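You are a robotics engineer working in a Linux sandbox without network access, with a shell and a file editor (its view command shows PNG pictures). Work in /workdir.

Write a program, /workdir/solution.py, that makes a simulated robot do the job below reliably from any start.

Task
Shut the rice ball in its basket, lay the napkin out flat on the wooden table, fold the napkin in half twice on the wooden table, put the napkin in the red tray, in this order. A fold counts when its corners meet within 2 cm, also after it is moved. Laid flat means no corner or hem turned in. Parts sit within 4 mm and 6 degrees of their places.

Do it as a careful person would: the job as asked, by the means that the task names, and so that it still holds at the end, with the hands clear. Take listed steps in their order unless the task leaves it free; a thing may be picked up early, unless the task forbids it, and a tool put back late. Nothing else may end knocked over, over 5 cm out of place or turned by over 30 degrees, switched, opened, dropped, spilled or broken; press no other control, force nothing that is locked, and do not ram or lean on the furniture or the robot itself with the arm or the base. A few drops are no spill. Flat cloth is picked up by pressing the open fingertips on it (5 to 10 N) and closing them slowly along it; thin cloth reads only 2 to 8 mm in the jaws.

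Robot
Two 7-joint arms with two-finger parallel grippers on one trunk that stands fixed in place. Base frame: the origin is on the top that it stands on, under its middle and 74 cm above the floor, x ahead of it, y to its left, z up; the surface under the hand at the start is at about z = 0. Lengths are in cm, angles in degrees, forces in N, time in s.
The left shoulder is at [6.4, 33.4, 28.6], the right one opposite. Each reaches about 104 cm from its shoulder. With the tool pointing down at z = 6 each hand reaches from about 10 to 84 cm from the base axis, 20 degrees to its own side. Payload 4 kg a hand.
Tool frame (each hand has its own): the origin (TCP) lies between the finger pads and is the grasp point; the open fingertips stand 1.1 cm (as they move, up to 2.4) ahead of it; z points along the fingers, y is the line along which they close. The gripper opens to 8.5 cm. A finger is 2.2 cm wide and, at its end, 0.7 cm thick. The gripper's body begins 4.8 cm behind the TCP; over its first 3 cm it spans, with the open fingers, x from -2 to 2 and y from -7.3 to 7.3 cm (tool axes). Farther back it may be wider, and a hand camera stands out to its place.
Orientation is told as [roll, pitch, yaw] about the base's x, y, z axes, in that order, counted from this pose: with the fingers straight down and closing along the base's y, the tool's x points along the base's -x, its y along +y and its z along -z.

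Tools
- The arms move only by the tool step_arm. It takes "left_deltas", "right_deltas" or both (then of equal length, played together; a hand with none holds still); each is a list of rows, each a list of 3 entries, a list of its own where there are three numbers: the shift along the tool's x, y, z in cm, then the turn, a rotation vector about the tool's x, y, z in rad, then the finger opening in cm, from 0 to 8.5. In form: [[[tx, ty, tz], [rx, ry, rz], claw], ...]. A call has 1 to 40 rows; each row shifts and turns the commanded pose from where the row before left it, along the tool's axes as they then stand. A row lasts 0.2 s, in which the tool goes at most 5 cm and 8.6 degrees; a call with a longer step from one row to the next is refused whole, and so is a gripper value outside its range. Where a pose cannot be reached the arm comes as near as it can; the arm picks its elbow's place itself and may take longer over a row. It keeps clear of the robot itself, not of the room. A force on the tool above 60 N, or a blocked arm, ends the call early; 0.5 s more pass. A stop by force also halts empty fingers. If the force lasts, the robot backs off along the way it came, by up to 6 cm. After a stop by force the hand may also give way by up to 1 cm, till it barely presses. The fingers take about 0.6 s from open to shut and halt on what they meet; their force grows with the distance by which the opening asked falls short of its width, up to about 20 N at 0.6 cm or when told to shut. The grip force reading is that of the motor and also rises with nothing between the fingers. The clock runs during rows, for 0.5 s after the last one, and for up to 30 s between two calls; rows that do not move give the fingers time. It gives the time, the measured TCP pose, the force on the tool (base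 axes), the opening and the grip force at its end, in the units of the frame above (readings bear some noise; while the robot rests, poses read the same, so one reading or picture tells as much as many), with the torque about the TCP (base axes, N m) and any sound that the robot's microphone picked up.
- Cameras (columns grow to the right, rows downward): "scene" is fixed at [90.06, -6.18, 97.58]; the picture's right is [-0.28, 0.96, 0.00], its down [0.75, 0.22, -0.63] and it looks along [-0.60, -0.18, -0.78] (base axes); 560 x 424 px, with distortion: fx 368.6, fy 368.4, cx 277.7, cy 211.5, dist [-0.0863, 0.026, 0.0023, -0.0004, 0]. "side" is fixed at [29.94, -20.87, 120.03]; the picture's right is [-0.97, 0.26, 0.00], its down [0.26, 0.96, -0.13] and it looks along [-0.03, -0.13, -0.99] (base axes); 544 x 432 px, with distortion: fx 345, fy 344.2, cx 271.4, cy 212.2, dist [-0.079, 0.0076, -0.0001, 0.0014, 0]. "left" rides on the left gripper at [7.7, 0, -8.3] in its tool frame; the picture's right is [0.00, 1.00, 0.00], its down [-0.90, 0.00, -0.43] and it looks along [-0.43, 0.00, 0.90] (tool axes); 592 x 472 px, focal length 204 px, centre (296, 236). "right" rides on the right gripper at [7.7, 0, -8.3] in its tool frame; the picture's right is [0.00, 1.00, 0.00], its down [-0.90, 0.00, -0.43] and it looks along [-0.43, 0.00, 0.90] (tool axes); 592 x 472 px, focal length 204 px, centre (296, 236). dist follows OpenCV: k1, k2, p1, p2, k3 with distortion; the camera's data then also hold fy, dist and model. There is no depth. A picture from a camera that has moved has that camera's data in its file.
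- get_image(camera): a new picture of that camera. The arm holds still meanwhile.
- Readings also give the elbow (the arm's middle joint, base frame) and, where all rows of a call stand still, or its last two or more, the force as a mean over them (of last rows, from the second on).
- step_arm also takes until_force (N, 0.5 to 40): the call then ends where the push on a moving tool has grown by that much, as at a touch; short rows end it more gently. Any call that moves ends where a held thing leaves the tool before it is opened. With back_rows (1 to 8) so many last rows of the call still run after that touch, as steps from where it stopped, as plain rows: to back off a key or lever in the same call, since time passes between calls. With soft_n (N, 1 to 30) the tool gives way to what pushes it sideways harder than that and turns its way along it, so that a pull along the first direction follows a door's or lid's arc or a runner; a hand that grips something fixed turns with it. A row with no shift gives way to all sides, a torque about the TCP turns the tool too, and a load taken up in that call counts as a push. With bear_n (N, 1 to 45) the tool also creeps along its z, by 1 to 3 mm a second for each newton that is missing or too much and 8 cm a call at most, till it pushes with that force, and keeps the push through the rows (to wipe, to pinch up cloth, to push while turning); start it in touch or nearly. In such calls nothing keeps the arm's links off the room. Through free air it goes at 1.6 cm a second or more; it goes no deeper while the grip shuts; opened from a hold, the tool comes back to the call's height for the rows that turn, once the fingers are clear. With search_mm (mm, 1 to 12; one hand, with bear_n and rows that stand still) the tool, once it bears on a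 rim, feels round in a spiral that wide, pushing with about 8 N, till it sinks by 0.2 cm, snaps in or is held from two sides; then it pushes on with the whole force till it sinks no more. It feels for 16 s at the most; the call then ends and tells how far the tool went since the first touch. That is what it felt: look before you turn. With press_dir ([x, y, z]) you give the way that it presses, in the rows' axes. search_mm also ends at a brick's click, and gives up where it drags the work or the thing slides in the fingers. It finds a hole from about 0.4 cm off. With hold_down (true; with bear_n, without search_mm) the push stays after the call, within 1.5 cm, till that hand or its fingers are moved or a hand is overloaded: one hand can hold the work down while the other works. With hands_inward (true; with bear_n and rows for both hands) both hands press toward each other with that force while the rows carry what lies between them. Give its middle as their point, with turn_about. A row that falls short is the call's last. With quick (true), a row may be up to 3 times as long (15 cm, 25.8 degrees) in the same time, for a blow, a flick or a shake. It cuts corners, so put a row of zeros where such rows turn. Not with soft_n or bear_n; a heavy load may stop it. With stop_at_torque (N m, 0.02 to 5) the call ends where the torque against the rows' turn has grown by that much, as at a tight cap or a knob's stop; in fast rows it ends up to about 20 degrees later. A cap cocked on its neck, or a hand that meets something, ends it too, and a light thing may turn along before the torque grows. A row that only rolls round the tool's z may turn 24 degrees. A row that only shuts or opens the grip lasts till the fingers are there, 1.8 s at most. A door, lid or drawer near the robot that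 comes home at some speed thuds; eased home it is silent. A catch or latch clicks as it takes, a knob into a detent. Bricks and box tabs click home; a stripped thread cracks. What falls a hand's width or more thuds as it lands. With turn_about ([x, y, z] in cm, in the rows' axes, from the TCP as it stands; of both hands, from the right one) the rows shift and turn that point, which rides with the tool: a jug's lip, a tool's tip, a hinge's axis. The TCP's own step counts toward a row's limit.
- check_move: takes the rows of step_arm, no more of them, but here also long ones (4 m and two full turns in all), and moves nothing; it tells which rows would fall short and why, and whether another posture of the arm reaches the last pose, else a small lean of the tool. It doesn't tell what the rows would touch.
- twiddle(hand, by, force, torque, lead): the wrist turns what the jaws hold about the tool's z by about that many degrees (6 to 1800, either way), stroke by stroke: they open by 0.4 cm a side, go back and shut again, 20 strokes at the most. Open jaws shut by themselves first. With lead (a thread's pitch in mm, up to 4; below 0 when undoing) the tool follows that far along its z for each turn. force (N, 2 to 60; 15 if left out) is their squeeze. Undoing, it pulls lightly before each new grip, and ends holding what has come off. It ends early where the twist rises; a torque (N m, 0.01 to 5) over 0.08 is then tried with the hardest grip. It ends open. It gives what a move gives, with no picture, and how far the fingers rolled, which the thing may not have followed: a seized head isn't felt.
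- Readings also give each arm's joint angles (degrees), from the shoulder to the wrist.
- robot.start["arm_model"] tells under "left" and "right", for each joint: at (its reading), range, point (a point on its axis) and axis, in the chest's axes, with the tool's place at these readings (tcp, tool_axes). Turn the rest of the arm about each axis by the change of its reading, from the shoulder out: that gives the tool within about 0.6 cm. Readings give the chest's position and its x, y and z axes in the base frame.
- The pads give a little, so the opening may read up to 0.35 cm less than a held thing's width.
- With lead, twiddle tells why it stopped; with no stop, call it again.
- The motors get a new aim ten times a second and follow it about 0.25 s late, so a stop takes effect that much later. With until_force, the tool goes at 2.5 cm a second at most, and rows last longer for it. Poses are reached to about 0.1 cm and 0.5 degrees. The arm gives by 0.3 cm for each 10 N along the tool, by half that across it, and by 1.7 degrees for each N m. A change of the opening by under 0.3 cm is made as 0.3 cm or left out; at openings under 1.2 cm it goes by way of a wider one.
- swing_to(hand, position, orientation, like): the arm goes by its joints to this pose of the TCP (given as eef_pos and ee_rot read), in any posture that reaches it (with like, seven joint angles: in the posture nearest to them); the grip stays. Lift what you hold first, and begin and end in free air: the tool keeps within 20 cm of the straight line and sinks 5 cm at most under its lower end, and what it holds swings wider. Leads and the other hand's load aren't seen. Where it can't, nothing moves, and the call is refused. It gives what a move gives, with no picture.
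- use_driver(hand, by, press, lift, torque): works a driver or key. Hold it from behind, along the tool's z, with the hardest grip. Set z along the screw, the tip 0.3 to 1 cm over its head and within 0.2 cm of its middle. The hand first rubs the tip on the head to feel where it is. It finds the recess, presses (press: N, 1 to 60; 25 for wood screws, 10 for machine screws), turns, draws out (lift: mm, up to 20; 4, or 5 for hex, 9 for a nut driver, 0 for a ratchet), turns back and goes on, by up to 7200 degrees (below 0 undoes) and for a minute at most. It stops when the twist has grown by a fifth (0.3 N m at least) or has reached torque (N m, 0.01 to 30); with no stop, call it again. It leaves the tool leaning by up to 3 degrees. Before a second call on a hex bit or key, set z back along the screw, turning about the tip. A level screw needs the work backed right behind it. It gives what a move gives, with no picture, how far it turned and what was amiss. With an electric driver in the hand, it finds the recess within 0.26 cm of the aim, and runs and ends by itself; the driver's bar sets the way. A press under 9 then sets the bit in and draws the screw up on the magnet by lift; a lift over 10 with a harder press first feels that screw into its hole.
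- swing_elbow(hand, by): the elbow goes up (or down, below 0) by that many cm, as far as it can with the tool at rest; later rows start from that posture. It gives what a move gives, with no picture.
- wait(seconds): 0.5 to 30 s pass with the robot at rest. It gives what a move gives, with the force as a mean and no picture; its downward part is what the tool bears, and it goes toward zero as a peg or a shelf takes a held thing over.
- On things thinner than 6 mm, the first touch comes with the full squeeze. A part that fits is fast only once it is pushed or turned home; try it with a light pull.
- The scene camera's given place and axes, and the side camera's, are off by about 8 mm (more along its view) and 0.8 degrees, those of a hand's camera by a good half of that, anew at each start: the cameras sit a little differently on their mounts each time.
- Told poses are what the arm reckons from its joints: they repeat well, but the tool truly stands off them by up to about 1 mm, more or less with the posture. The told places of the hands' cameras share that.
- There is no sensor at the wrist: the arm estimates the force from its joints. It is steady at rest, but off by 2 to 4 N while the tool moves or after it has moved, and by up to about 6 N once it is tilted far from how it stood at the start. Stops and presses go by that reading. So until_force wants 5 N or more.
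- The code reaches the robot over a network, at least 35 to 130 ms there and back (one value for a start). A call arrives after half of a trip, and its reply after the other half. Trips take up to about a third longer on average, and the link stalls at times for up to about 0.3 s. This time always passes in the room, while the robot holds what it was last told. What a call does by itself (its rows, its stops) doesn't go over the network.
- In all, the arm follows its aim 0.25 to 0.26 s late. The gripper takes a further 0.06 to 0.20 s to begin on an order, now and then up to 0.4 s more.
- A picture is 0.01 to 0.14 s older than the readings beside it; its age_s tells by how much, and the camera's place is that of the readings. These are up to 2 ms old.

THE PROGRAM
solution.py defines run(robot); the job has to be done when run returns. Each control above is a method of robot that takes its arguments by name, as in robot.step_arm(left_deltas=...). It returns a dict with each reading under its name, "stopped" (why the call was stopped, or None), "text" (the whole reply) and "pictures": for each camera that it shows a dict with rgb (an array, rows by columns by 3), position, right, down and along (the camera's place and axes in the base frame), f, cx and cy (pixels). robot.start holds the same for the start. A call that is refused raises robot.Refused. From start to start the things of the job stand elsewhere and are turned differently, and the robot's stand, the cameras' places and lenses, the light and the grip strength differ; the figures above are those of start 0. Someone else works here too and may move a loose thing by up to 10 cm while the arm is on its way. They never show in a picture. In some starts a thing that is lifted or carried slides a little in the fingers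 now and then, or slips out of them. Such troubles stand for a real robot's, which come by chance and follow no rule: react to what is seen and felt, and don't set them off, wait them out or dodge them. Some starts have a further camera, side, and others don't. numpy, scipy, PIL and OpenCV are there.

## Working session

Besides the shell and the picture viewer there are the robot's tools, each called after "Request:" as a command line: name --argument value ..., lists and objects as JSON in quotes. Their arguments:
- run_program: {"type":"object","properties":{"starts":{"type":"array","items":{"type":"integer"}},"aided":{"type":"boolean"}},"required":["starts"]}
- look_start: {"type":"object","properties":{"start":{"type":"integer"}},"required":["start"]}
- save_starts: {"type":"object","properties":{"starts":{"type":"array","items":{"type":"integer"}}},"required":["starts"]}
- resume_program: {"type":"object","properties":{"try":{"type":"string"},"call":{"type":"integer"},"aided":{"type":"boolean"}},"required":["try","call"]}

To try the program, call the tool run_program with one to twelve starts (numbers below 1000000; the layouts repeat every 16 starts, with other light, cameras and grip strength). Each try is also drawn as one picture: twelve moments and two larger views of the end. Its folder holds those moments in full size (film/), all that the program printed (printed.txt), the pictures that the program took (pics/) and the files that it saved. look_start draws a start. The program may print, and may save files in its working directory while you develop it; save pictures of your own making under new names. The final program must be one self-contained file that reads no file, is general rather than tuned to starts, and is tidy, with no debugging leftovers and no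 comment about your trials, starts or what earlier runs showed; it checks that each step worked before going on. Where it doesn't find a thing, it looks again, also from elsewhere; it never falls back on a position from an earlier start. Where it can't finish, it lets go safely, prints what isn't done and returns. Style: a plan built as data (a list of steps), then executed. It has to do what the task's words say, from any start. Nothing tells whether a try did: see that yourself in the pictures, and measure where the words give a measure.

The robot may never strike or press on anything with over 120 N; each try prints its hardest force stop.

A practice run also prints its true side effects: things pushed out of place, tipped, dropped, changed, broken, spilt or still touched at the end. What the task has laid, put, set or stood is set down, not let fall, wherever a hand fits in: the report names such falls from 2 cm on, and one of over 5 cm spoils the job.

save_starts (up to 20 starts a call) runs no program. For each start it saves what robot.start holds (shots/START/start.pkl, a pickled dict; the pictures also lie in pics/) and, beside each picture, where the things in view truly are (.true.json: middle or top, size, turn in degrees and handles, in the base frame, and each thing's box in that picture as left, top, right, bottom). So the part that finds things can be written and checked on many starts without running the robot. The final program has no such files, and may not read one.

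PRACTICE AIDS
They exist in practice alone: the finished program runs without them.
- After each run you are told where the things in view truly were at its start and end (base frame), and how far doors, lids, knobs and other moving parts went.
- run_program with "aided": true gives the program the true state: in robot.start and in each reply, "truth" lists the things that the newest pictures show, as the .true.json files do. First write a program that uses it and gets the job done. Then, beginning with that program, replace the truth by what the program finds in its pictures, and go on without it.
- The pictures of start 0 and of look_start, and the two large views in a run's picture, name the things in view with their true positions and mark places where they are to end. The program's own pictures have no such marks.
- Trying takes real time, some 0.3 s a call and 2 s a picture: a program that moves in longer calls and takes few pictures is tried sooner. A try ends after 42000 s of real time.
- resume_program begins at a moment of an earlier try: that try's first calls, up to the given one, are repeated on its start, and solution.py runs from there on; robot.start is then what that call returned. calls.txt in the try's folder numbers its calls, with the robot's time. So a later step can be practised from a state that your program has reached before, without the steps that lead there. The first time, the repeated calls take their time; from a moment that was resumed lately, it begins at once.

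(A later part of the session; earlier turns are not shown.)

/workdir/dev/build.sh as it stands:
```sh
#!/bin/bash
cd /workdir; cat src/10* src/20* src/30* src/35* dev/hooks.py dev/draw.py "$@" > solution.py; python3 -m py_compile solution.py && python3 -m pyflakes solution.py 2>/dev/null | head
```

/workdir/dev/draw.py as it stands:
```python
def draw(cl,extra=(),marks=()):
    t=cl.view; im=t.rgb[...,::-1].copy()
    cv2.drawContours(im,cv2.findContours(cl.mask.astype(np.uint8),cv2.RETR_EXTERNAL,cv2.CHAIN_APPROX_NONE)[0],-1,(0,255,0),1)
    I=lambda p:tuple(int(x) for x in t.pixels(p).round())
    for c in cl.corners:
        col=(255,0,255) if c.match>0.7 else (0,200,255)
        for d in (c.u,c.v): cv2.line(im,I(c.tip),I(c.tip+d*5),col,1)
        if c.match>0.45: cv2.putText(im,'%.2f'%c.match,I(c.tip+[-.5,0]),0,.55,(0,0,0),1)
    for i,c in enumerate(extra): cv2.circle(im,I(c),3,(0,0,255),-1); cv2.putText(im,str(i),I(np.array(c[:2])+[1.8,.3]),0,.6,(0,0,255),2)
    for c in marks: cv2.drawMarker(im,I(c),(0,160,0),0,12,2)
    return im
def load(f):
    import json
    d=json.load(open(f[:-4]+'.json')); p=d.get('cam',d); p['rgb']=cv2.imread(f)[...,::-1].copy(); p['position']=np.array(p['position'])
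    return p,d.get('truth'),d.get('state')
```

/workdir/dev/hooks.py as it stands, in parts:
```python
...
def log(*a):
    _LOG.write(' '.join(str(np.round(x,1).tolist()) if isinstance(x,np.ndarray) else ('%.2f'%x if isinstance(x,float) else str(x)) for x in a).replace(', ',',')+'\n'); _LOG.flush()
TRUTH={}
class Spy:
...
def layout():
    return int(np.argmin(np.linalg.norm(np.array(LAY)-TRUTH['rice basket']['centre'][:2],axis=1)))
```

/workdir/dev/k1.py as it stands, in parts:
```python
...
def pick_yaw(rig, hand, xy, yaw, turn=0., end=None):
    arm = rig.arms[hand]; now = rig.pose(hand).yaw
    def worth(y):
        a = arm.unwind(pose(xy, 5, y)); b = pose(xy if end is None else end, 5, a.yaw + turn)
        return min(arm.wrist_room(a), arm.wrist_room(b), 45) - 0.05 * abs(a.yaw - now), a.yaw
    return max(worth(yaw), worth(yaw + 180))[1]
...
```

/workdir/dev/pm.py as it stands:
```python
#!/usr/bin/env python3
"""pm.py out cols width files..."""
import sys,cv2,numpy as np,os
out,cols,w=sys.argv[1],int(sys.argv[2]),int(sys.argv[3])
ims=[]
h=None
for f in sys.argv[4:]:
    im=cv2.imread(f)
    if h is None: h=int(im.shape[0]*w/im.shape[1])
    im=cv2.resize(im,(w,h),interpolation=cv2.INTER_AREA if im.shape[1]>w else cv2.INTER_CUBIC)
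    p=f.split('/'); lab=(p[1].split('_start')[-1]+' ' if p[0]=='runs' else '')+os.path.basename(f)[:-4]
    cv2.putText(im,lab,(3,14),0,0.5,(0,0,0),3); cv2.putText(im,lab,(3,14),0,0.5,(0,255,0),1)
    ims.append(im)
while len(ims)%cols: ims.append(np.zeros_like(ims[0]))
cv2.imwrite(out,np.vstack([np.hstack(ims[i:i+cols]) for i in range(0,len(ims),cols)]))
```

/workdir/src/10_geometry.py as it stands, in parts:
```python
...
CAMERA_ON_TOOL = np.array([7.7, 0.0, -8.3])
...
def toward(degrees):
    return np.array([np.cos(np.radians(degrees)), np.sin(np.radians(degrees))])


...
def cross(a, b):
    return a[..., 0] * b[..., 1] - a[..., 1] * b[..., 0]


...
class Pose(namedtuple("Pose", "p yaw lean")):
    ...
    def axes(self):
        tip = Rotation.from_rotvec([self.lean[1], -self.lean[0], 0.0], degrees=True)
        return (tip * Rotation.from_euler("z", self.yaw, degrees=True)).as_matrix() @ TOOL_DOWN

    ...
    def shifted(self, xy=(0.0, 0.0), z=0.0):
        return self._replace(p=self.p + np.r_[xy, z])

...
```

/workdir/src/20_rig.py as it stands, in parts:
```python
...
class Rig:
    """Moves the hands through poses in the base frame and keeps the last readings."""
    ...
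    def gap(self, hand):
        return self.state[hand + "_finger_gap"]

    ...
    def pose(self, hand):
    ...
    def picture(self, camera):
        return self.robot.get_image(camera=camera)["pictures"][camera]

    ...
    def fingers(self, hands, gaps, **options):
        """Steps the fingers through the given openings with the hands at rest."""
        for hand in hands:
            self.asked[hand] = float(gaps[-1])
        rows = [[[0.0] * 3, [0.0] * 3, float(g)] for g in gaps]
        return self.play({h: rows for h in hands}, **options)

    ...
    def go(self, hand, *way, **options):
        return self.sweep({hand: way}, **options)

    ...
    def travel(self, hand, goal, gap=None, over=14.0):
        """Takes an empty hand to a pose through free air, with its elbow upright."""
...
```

```bash
cd /workdir && awk '/^#2[0-9] |^#[3-5][0-9] |TR|LID/' runs/009_start5/log.txt | grep -v ' pic ' | sed -E 's/ el\[.*j7=[-0-9]*//' | cut -c1-200; for s in 0 6 9; do echo; grep -E "TR (grip|up|in|open|out|end)" runs/009_start$s/log.txt | cut -c1-170; done; python3 dev/pm.py v/a.png 5 380 $(ls runs/009_start5/p0*.png)
```

```text
   TR at ('sticky rice ball',[44.7,-42.6,2.2],0,94.0,[0.0,4.4])
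#21 t=33.4 step_ R [44.6,-42.6,4.0] [0,0,120] g6.00/0 F[2,0,0] 
#22 t=34.5 step_ R [44.6,-42.6,4.0] [0,0,120] g5.73/0 F[1,0,1] 
#23 t=35.8 step_ R [44.6,-42.6,4.0] [0,0,120] g5.44/0 F[2,0,1] 
#24 t=37.0 step_ R [44.6,-42.6,4.0] [0,0,120] g5.25/4 F[1,0,1] 
#25 t=38.4 step_ R [44.7,-42.7,4.0] [0,0,120] g5.09/11 F[2,-1,1] 
   TR grip ('sticky rice ball',[44.7,-42.6,2.2],0,94.0,[0.0,4.4])
#27 t=40.5 step_ R [44.7,-42.5,17.0] [0,0,120] g5.09/12 F[1,0,-1] 
   TR up ('sticky rice ball',[44.7,-42.5,15.1],1,94.0,[12.9,17.4])
#29 t=42.8 step_ R [50.1,-52.1,11.9] [0,0,120] g5.09/12 F[0,-1,-1] 
   TR over ('sticky rice ball',[50.1,-52.1,10.1],0,94.0,[7.9,12.4]) ('rice basket',[50.1,-52.0,4.0],0,79.0,[0.0,8.0])
#31 t=45.2 step_ R [50.2,-52.0,9.5] [0,0,120] g5.09/12 F[1,-2,1] !! stopped in row 8 (right hand): the force on the tool changed by as much as was asked; the commanded pose now lies on the row's line,
   TR in ('sticky rice ball',[50.2,-52.0,7.7],0,94.0,[5.4,9.9]) ('rice basket',[50.1,-52.0,4.0],0,79.0,[0.0,8.0])
#34 t=47.2 step_ R [50.2,-52.0,9.5] [0,0,120] g5.89/0 F[0,-1,-2] 
   TR open ('sticky rice ball',[50.2,-52.0,5.6],0,93.0,[3.4,7.8]) ('rice basket',[50.2,-52.0,4.0],0,80.0,[0.0,8.0])
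#36 t=49.1 step_ R [50.1,-52.0,17.0] [0,0,120] g5.89/0 F[1,-1,-1] 
   TR out ('sticky rice ball',[50.1,-52.0,13.1],0,93.0,[10.9,15.3]) ('rice basket',[50.1,-52.1,11.5],0,80.0,[7.5,15.5])
LID {'name': 'woven lid','centre': [44.7,-75.7,4.0],'size': [9.4,9.4,6.0],'yaw': -74.0,'tilt': 0,'foot_top_z': [1.0,7.0]}
#38 t=51.5 step_ R [44.6,-75.7,14.1] [0,0,120] g4.88/0 F[0,0,-1] 
#39 t=53.0 step_ R [44.7,-75.7,7.3] [0,0,120] g4.88/0 F[1,0,0] 
#41 t=55.0 step_ R [44.8,-75.8,7.6] [0,0,120] g2.16/39 F[2,-1,3] 
   TR grip ('woven lid',[44.7,-75.7,4.0],0,-74.0,[1.0,7.0])
#43 t=56.9 step_ R [44.7,-75.6,18.8] [0,0,120] g2.16/39 F[1,-2,-2] 
   TR up ('woven lid',[44.6,-75.5,15.2],1,-74.0,[12.1,18.2])
#45 t=60.0 step_ R [51.4,-51.5,15.9] [0,0,120] g2.16/39 F[1,-2,-1] 
   TR over ('woven lid',[51.3,-51.3,12.3],1,-71.0,[9.3,15.4]) ('rice basket',[51.2,-51.3,4.0],0,82.0,[0.0,8.0])
#48 t=63.4 step_ R [51.4,-51.4,11.2] [0,0,120] g2.16/39 F[0,-1,0] !! stopped in row 13 (right hand): the force on the tool changed by as much as was asked; the commanded pose now lies on the row's lin
   TR touch ('woven lid',[51.3,-51.3,7.6],0,-70.0,[4.6,10.6]) ('rice basket',[51.3,-51.3,4.0],0,82.0,[0.0,8.0])
#50 t=65.7 step_ R [51.4,-51.4,11.2] [0,0,120] g2.16/39 F[-2,0,12] 
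   TR bear ('woven lid',[51.4,-51.3,7.6],0,-70.0,[4.6,10.6]) ('rice basket',[51.3,-51.3,4.0],0,82.0,[0.0,8.0])
#52 t=67.6 step_ R [51.4,-51.4,11.2] [0,0,120] g4.99/0 F[1,-1,0] 
#53 t=69.2 step_ R [51.3,-51.4,20.6] [0,0,120] g4.99/0 F[1,0,-1] 
   TR end ('woven lid',[51.4,-51.3,7.6],0,-70.0,[4.6,10.6]) ('rice basket',[51.3,-51.3,4.0],0,82.0,[0.0,8.0]) ('sticky rice ball',[51.7,-50.8,5.6],0,96.0,[3.4,7.8])
#55 t=72.1 step_ R [41.5,-51.3,21.8] [0,0,180] g4.99/0 F[1,-1,-1] 
#57 t=82.9 swing R [60.9,-51.3,21.7] [0,0,0] g4.99/0 F[1,-1,0] 
#58 t=83.7 step_ R [60.9,-51.3,21.7] [0,0,0] g4.99/0 F[1,-2,0] 

   TR grip ('sticky rice ball',[53.8,-67.6,2.8],19,100.0,[-0.5,6.0])
   TR up ('sticky rice ball',[53.7,-67.6,15.1],20,101.0,[11.8,18.4])
   TR in ('sticky rice ball',[46.3,-57.2,9.8],28,98.0,[6.1,13.4]) ('rice basket',[42.3,-51.7,4.0],0,107.0,[0.0,8.0])
   TR open ('sticky rice ball',[49.0,-59.3,2.7],90,62.0,[-1.1,6.5]) ('rice basket',[42.3,-51.6,4.0],0,107.0,[0.0,8.0])
   TR out ('sticky rice ball',[49.0,-59.3,2.7],90,62.0,[-1.1,6.5]) ('rice basket',[42.3,-51.6,4.0],0,107.0,[0.0,8.0])
   TR grip ('woven lid',[36.7,-77.9,3.8],8,-45.0,[-0.1,7.6])
   TR up ('woven lid',[36.6,-77.7,14.7],7,-45.0,[10.9,18.5])
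   TR end ('woven lid',[42.2,-51.6,7.6],0,-45.0,[4.6,10.6]) ('rice basket',[42.2,-51.6,4.0],0,107.0,[0.0,8.0]) ('sticky rice ball',[49.0,-59.3,2.7],90,62.0,[-1.1,6.5])

   TR grip ('sticky rice ball',[45.6,-91.2,2.7],17,2.0,[-0.3,5.7])
   TR up ('sticky rice ball',[45.7,-91.1,15.7],16,2.0,[12.7,18.7])
   TR in ('sticky rice ball',[47.0,-56.8,5.6],0,5.0,[3.4,7.8]) ('rice basket',[46.9,-57.5,4.0],0,9.0,[0.0,8.0])
   TR open ('sticky rice ball',[47.0,-56.8,5.6],0,5.0,[3.4,7.8]) ('rice basket',[46.9,-57.5,4.0],0,9.0,[0.0,8.0])
   TR out ('sticky rice ball',[47.0,-56.8,5.6],0,5.0,[3.4,7.8]) ('rice basket',[46.9,-57.5,4.0],0,9.0,[0.0,8.0])
   TR grip ('woven lid',[34.6,-87.5,3.5],7,166.0,[-0.2,7.3])
   TR up ('woven lid',[34.5,-87.4,14.8],6,166.0,[11.2,18.5])
   TR end ('woven lid',[46.9,-57.5,7.6],0,167.0,[4.6,10.6]) ('rice basket',[46.9,-57.5,4.0],0,9.0,[0.0,8.0]) ('sticky rice ball',[47.0,-56.8,5.6],0,5.0,[3.4,7.8])

   TR grip ('sticky rice ball',[34.3,-62.6,2.8],21,140.0,[-0.6,6.2])
   TR up ('sticky rice ball',[34.3,-62.7,15.2],21,140.0,[11.8,18.6])
   TR in ('sticky rice ball',[47.6,-50.5,7.6],21,140.0,[4.2,11.0]) ('rice basket',[47.6,-50.3,4.0],0,71.0,[0.0,8.0])
   TR open ('sticky rice ball',[48.2,-50.3,5.6],0,141.0,[3.4,7.8]) ('rice basket',[47.5,-50.4,4.0],0,71.0,[0.0,8.0])
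   TR out ('sticky rice ball',[48.2,-50.2,13.1],1,142.0,[10.8,15.4]) ('rice basket',[47.6,-50.3,11.5],1,72.0,[7.4,15.6])
   TR grip ('woven lid',[42.7,-82.1,4.0],1,-67.0,[0.8,7.1])
   TR up ('woven lid',[42.5,-81.9,15.1],2,-67.0,[11.9,18.2])
   TR end ('woven lid',[47.6,-51.1,7.6],0,-68.0,[4.6,10.6]) ('rice basket',[47.4,-51.1,4.0],0,75.0,[0.0,8.0]) ('sticky rice ball',[47.6,-50.5,5.6],0,143.0,[3.4,7.8])
```

View /workdir/v/a.png

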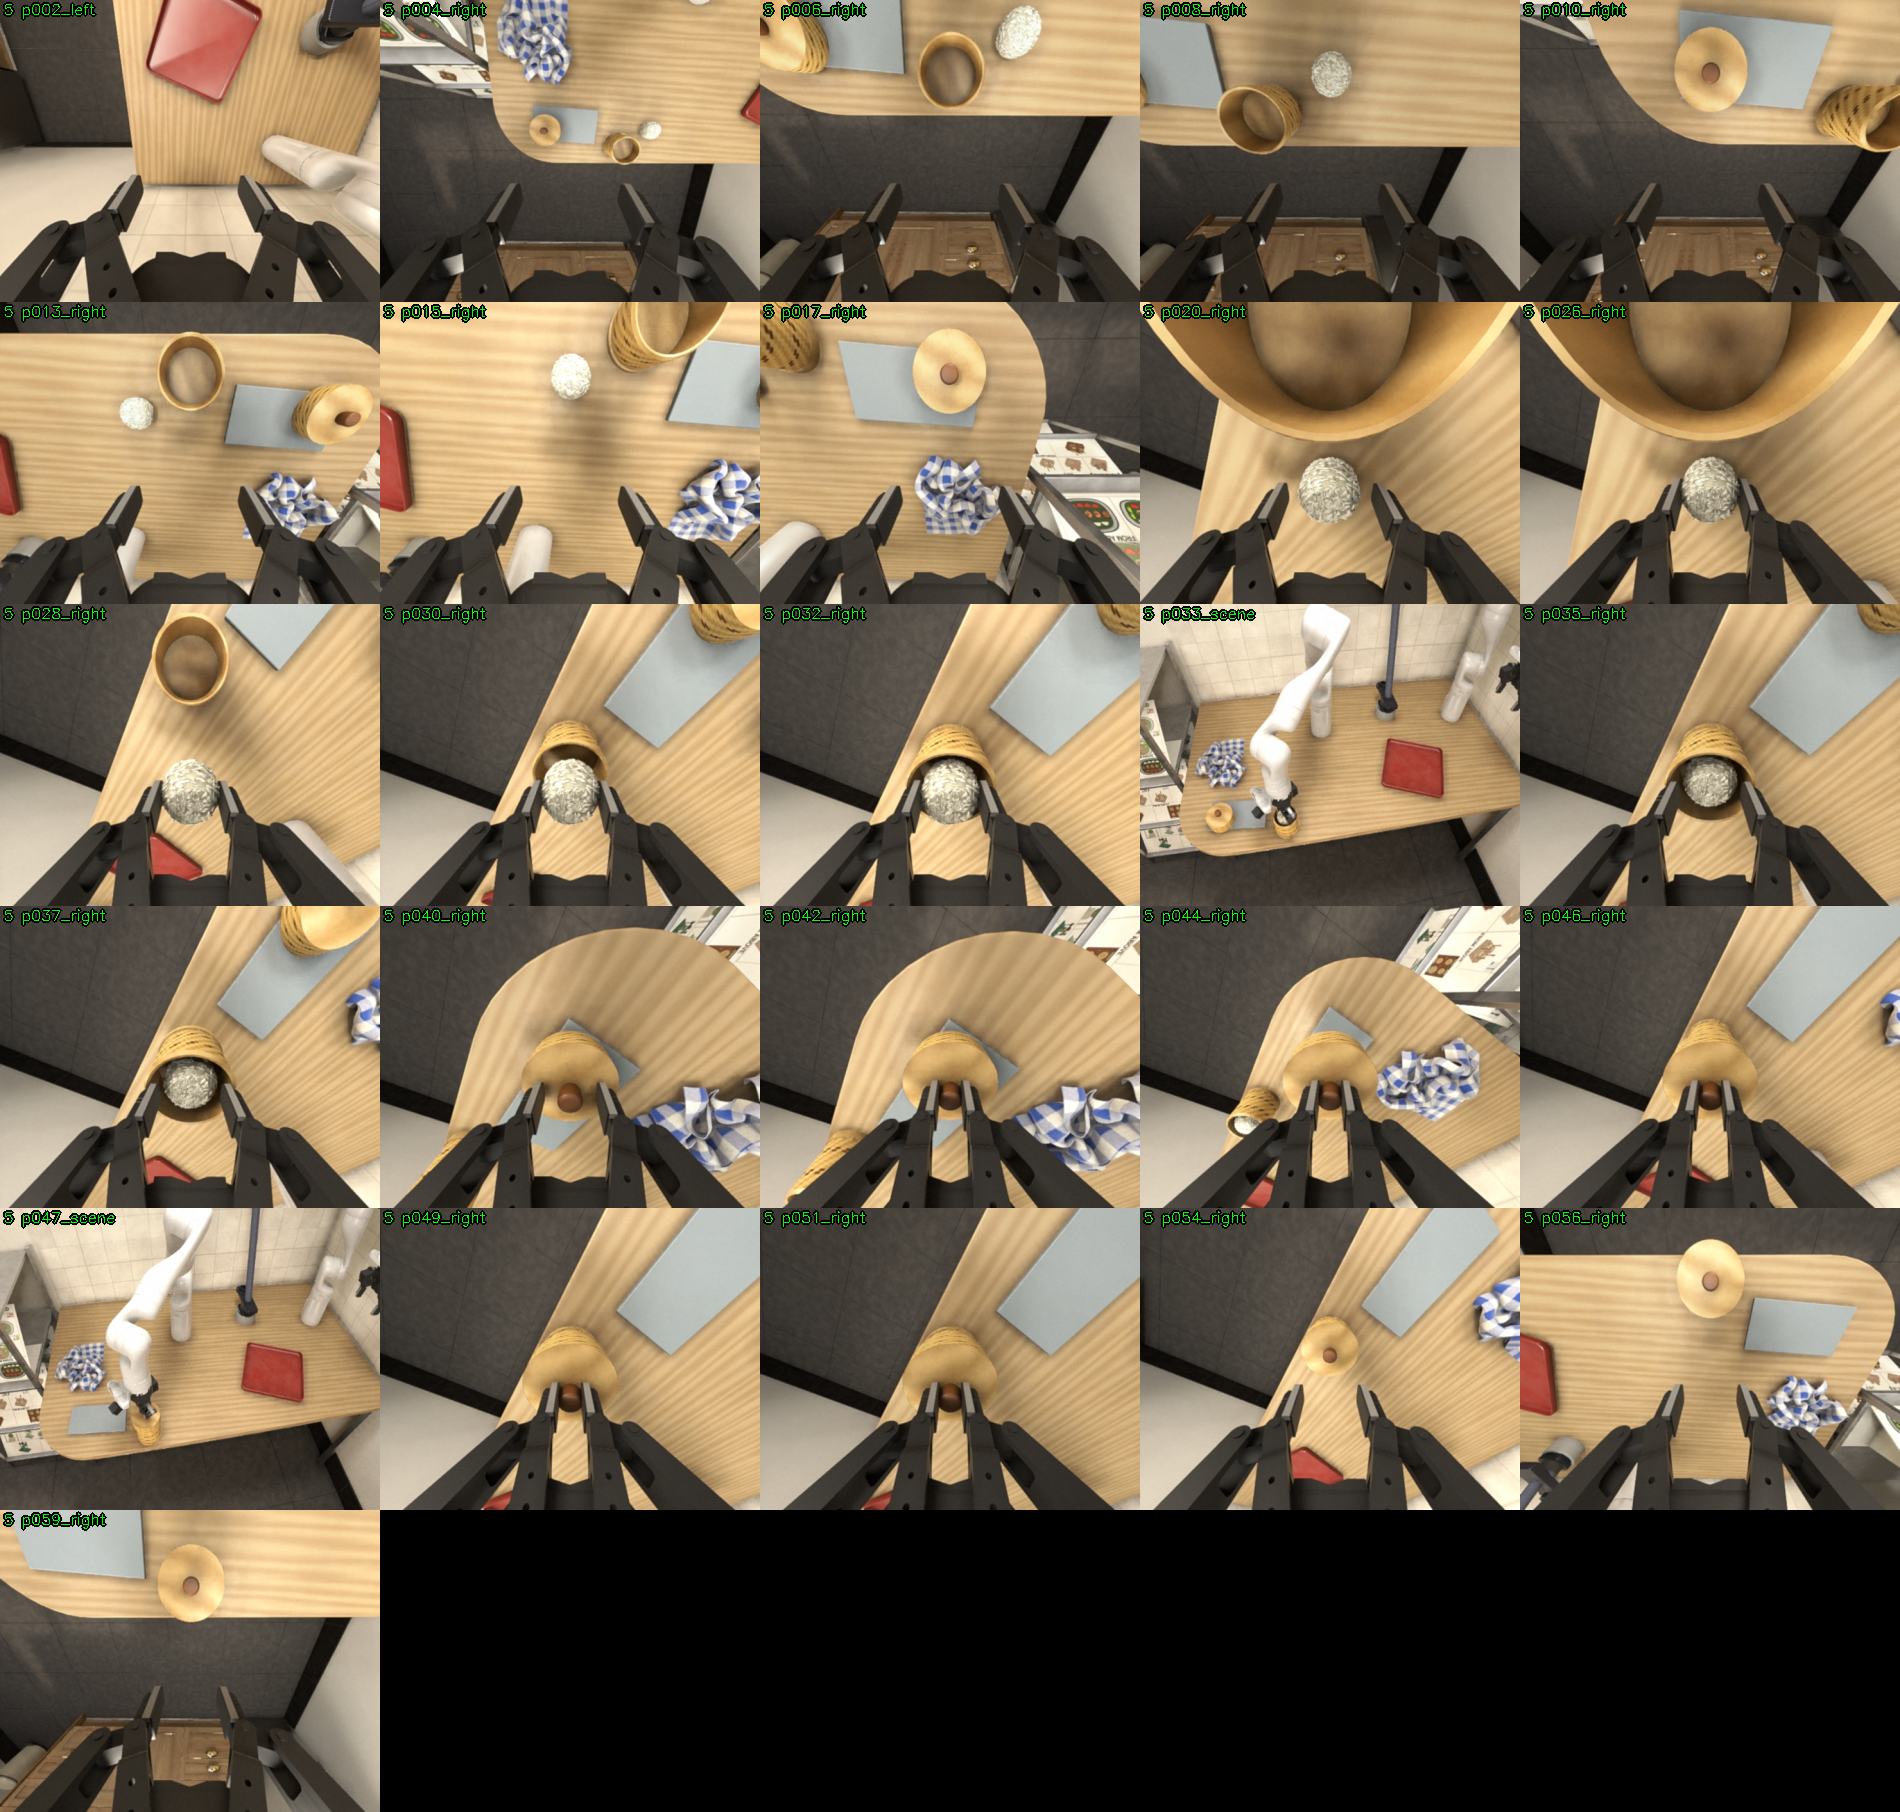

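```bash
cd /workdir && for s in 0 6 9; do echo; awk '/TR at/{f=1} /^LID/{f=0} f' runs/009_start$s/log.txt | grep -v ' pic ' | sed -E 's/ el\[.*j7=[-0-9]*//; s/sticky rice //; s/rice //' | cut -c1-190; done; python3 - <<'E'
import cv2,numpy as np,glob
fs=['runs/009_start5/p%03d_right.png'%n for n in (6,10,8,32,35,42)]
ims=[]
for f,(u,v) in zip(fs,[(297,108),(297,108),(297,112),(297,285),(297,285),(297,290)]):
    im=cv2.imread(f)[max(0,v-100):v+100,u-100:u+100]; ims.append(cv2.resize(im,(520,520),interpolation=cv2.INTER_CUBIC))
cv2.imwrite('v/a.png',np.vstack([np.hstack(ims[:3]),np.hstack(ims[3:])]))
E
```

```text
   TR at ('ball',[53.8,-67.6,2.8],18,100.0,[-0.4,6.0])
#21 t=33.7 step_ R [53.9,-67.6,4.1] [0,0,165] g6.04/0 F[-2,1,1] 
#22 t=34.9 step_ R [53.9,-67.6,4.1] [0,0,165] g5.72/0 F[-2,1,1] 
#23 t=36.0 step_ R [53.9,-67.6,4.1] [0,0,165] g5.44/0 F[-2,0,1] 
#24 t=37.2 step_ R [53.9,-67.6,4.2] [0,0,165] g5.20/4 F[-2,0,2] 
   TR grip ('ball',[53.8,-67.6,2.8],19,100.0,[-0.5,6.0])
#26 t=39.5 step_ R [53.8,-67.6,17.0] [0,0,165] g5.20/3 F[-1,1,-2] 
   TR up ('ball',[53.7,-67.6,15.1],20,101.0,[11.8,18.4])
#28 t=40.9 step_ R [48.5,-60.2,17.0] [0,0,165] g5.20/3 F[0,0,0] !! stopped in row 5 (right hand): the held thing left the tool; the commanded pose is now the measured one
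   TR over ('ball',[48.4,-60.2,14.7],19,101.0,[11.5,18.0]) ('basket',[42.8,-52.2,4.0],0,108.0,[0.0,8.0])
#30 t=44.8 step_ R [46.4,-57.3,11.9] [0,0,165] g5.20/3 F[-1,0,0] !! stopped in row 16 (right hand): the force on the tool changed by as much as was asked; the commanded pose now lies on the 
   TR in ('ball',[46.3,-57.2,9.8],28,98.0,[6.1,13.4]) ('basket',[42.3,-51.7,4.0],0,107.0,[0.0,8.0])
#33 t=46.6 step_ R [46.4,-57.2,12.0] [0,0,165] g5.88/0 F[-1,1,1] 
   TR open ('ball',[49.0,-59.3,2.7],90,62.0,[-1.1,6.5]) ('basket',[42.3,-51.6,4.0],0,107.0,[0.0,8.0])
#35 t=48.4 step_ R [42.7,-52.2,17.0] [0,0,165] g5.88/0 F[0,-1,1] 
   TR out ('ball',[49.0,-59.3,2.7],90,62.0,[-1.1,6.5]) ('basket',[42.3,-51.6,4.0],0,107.0,[0.0,8.0])

   TR at ('ball',[45.7,-91.1,2.7],17,2.0,[-0.3,5.7])
#21 t=32.6 step_ R [45.6,-91.2,4.0] [0,0,165] g5.98/0 F[0,1,1] 
#22 t=33.8 step_ R [45.6,-91.2,4.0] [0,0,165] g5.81/2 F[0,1,2] 
#23 t=35.1 step_ R [45.6,-91.2,4.0] [0,0,165] g5.71/6 F[0,1,2] 
   TR grip ('ball',[45.6,-91.2,2.7],17,2.0,[-0.3,5.7])
#25 t=37.3 step_ R [45.7,-91.1,17.0] [0,0,165] g5.71/5 F[-1,0,-2] 
   TR up ('ball',[45.7,-91.1,15.7],16,2.0,[12.7,18.7])
#27 t=41.0 step_ R [46.8,-57.4,11.9] [0,0,165] g5.71/6 F[-1,1,0] 
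   TR over ('ball',[46.8,-57.4,10.6],16,2.0,[7.6,13.6]) ('basket',[46.8,-57.5,4.0],0,9.0,[0.0,8.0])
#29 t=42.0 step_ R [46.9,-57.5,11.0] [0,0,165] g5.39/0 F[0,1,1] !! stopped in row 4 (right hand): the held thing left the tool; the commanded pose is now the measured one
   TR in ('ball',[47.0,-56.8,5.6],0,5.0,[3.4,7.8]) ('basket',[46.9,-57.5,4.0],0,9.0,[0.0,8.0])
#32 t=43.8 step_ R [46.9,-57.5,11.0] [0,0,165] g5.88/0 F[0,1,1] 
   TR open ('ball',[47.0,-56.8,5.6],0,5.0,[3.4,7.8]) ('basket',[46.9,-57.5,4.0],0,9.0,[0.0,8.0])
#34 t=45.6 step_ R [46.8,-57.5,17.0] [0,0,165] g5.88/0 F[0,1,0] 
   TR out ('ball',[47.0,-56.8,5.6],0,5.0,[3.4,7.8]) ('basket',[46.9,-57.5,4.0],0,9.0,[0.0,8.0])

   TR at ('ball',[34.3,-62.6,2.8],21,140.0,[-0.6,6.2])
#21 t=32.0 step_ R [34.3,-62.5,4.6] [0,0,-120] g6.00/0 F[-1,-1,2] 
#22 t=33.1 step_ R [34.3,-62.5,4.6] [0,0,-120] g5.72/1 F[-1,-1,2] 
#23 t=34.3 step_ R [34.3,-62.5,4.6] [0,0,-120] g5.53/7 F[0,-1,2] 
#24 t=35.5 step_ R [34.3,-62.5,4.6] [0,0,-120] g5.47/14 F[-1,-1,3] 
   TR grip ('ball',[34.3,-62.6,2.8],21,140.0,[-0.6,6.2])
#26 t=37.5 step_ R [34.3,-62.6,17.0] [0,0,-120] g5.43/13 F[-1,-2,-1] 
   TR up ('ball',[34.3,-62.7,15.2],21,140.0,[11.8,18.6])
#28 t=40.2 step_ R [47.5,-50.3,12.0] [0,0,-120] g5.43/13 F[0,-2,1] 
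   TR over ('ball',[47.5,-50.4,10.2],21,140.0,[6.8,13.6]) ('basket',[47.6,-50.3,4.0],0,71.0,[0.0,8.0])
#30 t=42.5 step_ R [47.6,-50.3,9.4] [0,0,-120] g5.47/14 F[-1,0,2] !! stopped in row 9 (right hand): the force on the tool changed by as much as was asked; the commanded pose now lies on the 
   TR in ('ball',[47.6,-50.5,7.6],21,140.0,[4.2,11.0]) ('basket',[47.6,-50.3,4.0],0,71.0,[0.0,8.0])
#33 t=44.3 step_ R [47.6,-50.3,9.4] [0,0,-120] g5.83/0 F[0,0,1] 
   TR open ('ball',[48.2,-50.3,5.6],0,141.0,[3.4,7.8]) ('basket',[47.5,-50.4,4.0],0,71.0,[0.0,8.0])
#35 t=46.1 step_ R [47.6,-50.3,17.0] [0,0,-120] g5.83/0 F[-1,-1,-3] 
   TR out ('ball',[48.2,-50.2,13.1],1,142.0,[10.8,15.4]) ('basket',[47.6,-50.3,11.5],1,72.0,[7.4,15.6])
```

View /workdir/v/a.png

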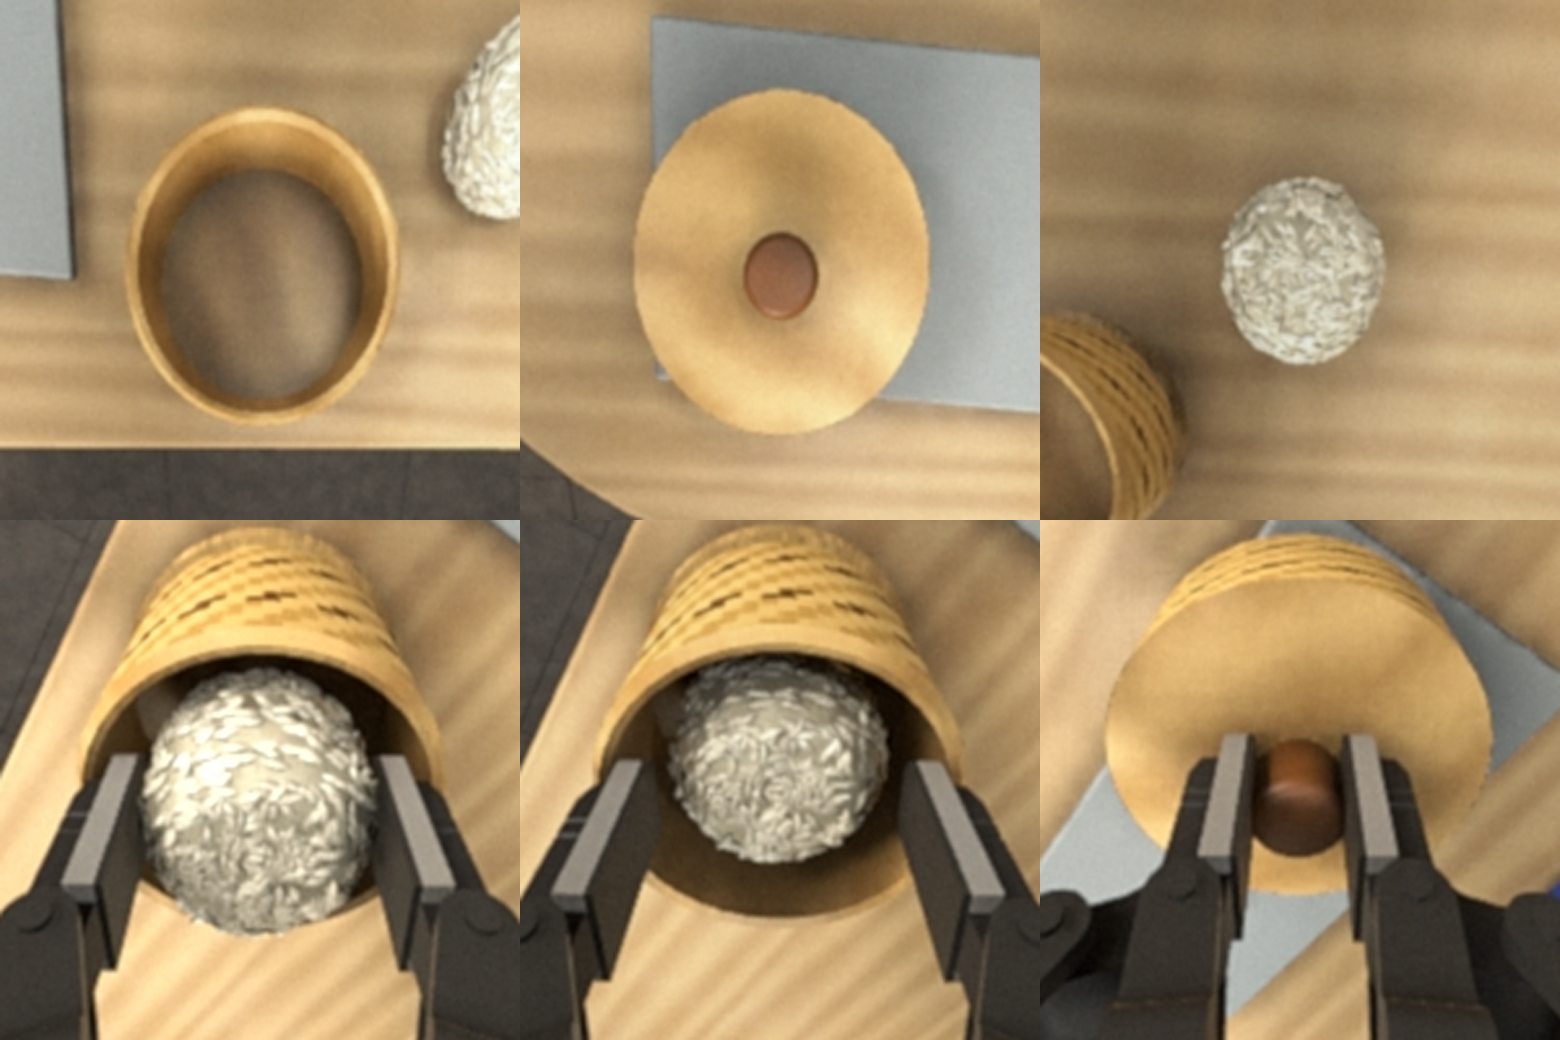

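```bash
cd /workdir
cat > dev/e9.py <<'E'
def cam_pose(xy,h,yaw,lean=0.):
    at=pose(xy,h,yaw,-lean*toward(yaw)); return at._replace(p=at.p-at.axes@CAMERA_ON_TOOL)
def tr(tag,*names):
    log('   TR',tag,*[(TRUTH[n]['centre'],TRUTH[n]['tilt']) for n in names])
def run(robot):
    robot=Spy(robot); rig=Rig(robot); L=layout(); T=TRUTH; B,LD,K='sticky rice ball','woven lid','rice basket'
    rig.travel('left',cam_pose([40,18],46,180,8)); rig.picture('left')
    rig.travel('right',cam_pose([42,-68],46,0,8)); rig.picture('right')
    C=lambda n:np.array(T[n]['centre'])
    for yaw,names in ((0,(K,)),(180,(K,LD,B))):
        for n in names:
            rig.travel('right',cam_pose(C(n)[:2],{K:27,B:23,LD:25}[n],yaw)); rig.picture('right')
    b=C(B); bd=T['rice board']; c=np.array(bd['centre'][:2]); e=toward(bd['yaw'])
    def edge(p): return bd['yaw'] if abs(cross(e,p[:2]-c))-5.5>abs(e@(p[:2]-c))-10.5 else bd['yaw']+90
    yaw=pick_yaw(rig,'right',b,edge(b)+90); up=(0.4,0.8,1.1)[L%3]; want=(6,10,10,50)[L%4]; log('VARIANT',L,'up',up,'want',want,'tilt',T[B]['tilt'])
    rig.travel('right',pose(b,14,yaw),gap=7.5); rig.picture('right'); rig.go('right',pose(b,b[2]+up+2.2,yaw),speed=2.5)
    for g in np.arange(6.0,4.0,-0.3):
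        rig.fingers(['right'],[g]*3)
        if rig.state['right_grasp_force']>want: break
    log('   GRIP',g,rig.gap('right'),rig.state['right_grasp_force']); tr('grip',B)
    rig.go('right',pose(b,16,yaw),speed=3); tr('up',B)
    k=C(K); rig.go('right',cam_pose(k[:2],27,yaw),speed=3); rig.picture('right')
    rig.go('right',pose(k,16,yaw),pose(k,10.4,yaw),speed=3); tr('in',B,K); log('   GRIP',g,rig.gap('right'),rig.state['right_grasp_force'])
    rig.fingers(['right'],[6.5]*3); tr('open',B,K)
    rig.go('right',pose(k,17,yaw),cam_pose(k[:2],27,yaw),speed=3); rig.picture('right'); tr('out',B,K)
    l=C(LD); yaw=pick_yaw(rig,'right',l,edge(l))
    rig.travel('right',pose(l,14,yaw),gap=5); rig.picture('right'); rig.go('right',pose(l,l[2]+3.5,yaw),speed=2.5)
    tr('lid0',LD); rig.fingers(['right'],[0]*4); tr('lid1',LD)
    rig.go('right',pose(l,19,yaw),speed=3); rig.picture('right'); tr('lid2',LD)
    off=C(LD)-rig.pose('right').p; k=C(K); err=(0.2,0.3,0.45,0.6)[(L//3)%4]; aim=k[:2]-off[:2]+err*toward(L*70)
    rig.go('right',cam_pose(k[:2]-toward(yaw)*3,30,yaw),speed=3); rig.picture('right')
    rig.go('right',pose(aim,19,yaw),pose(aim,15.6,yaw),speed=3)
    rig.go('right',pose(aim,10,yaw),speed=0.5,until_force=6.); log('   SEAT err',err,'z',rig.pose('right').p[2]); tr('touch',LD,K)
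    if rig.pose('right').p[2]>12:
        rig.fingers(['right'],[0]*8,bear_n=8.,search_mm=8); log('   SEAT search',rig.pose('right').p[2],rig.state['stopped']); tr('search',LD,K)
    rig.fingers(['right'],[5]*2); rig.go('right',rig.pose('right').shifted(z=6),cam_pose(k[:2],29,yaw)); rig.picture('right'); tr('end',LD,K,B)
E
dev/build.sh dev/k1.py dev/e9.py && python3 dev/mock.py 0
```

```text
swing left call 1
swing right call 8
done 67.60000000000002 44
```

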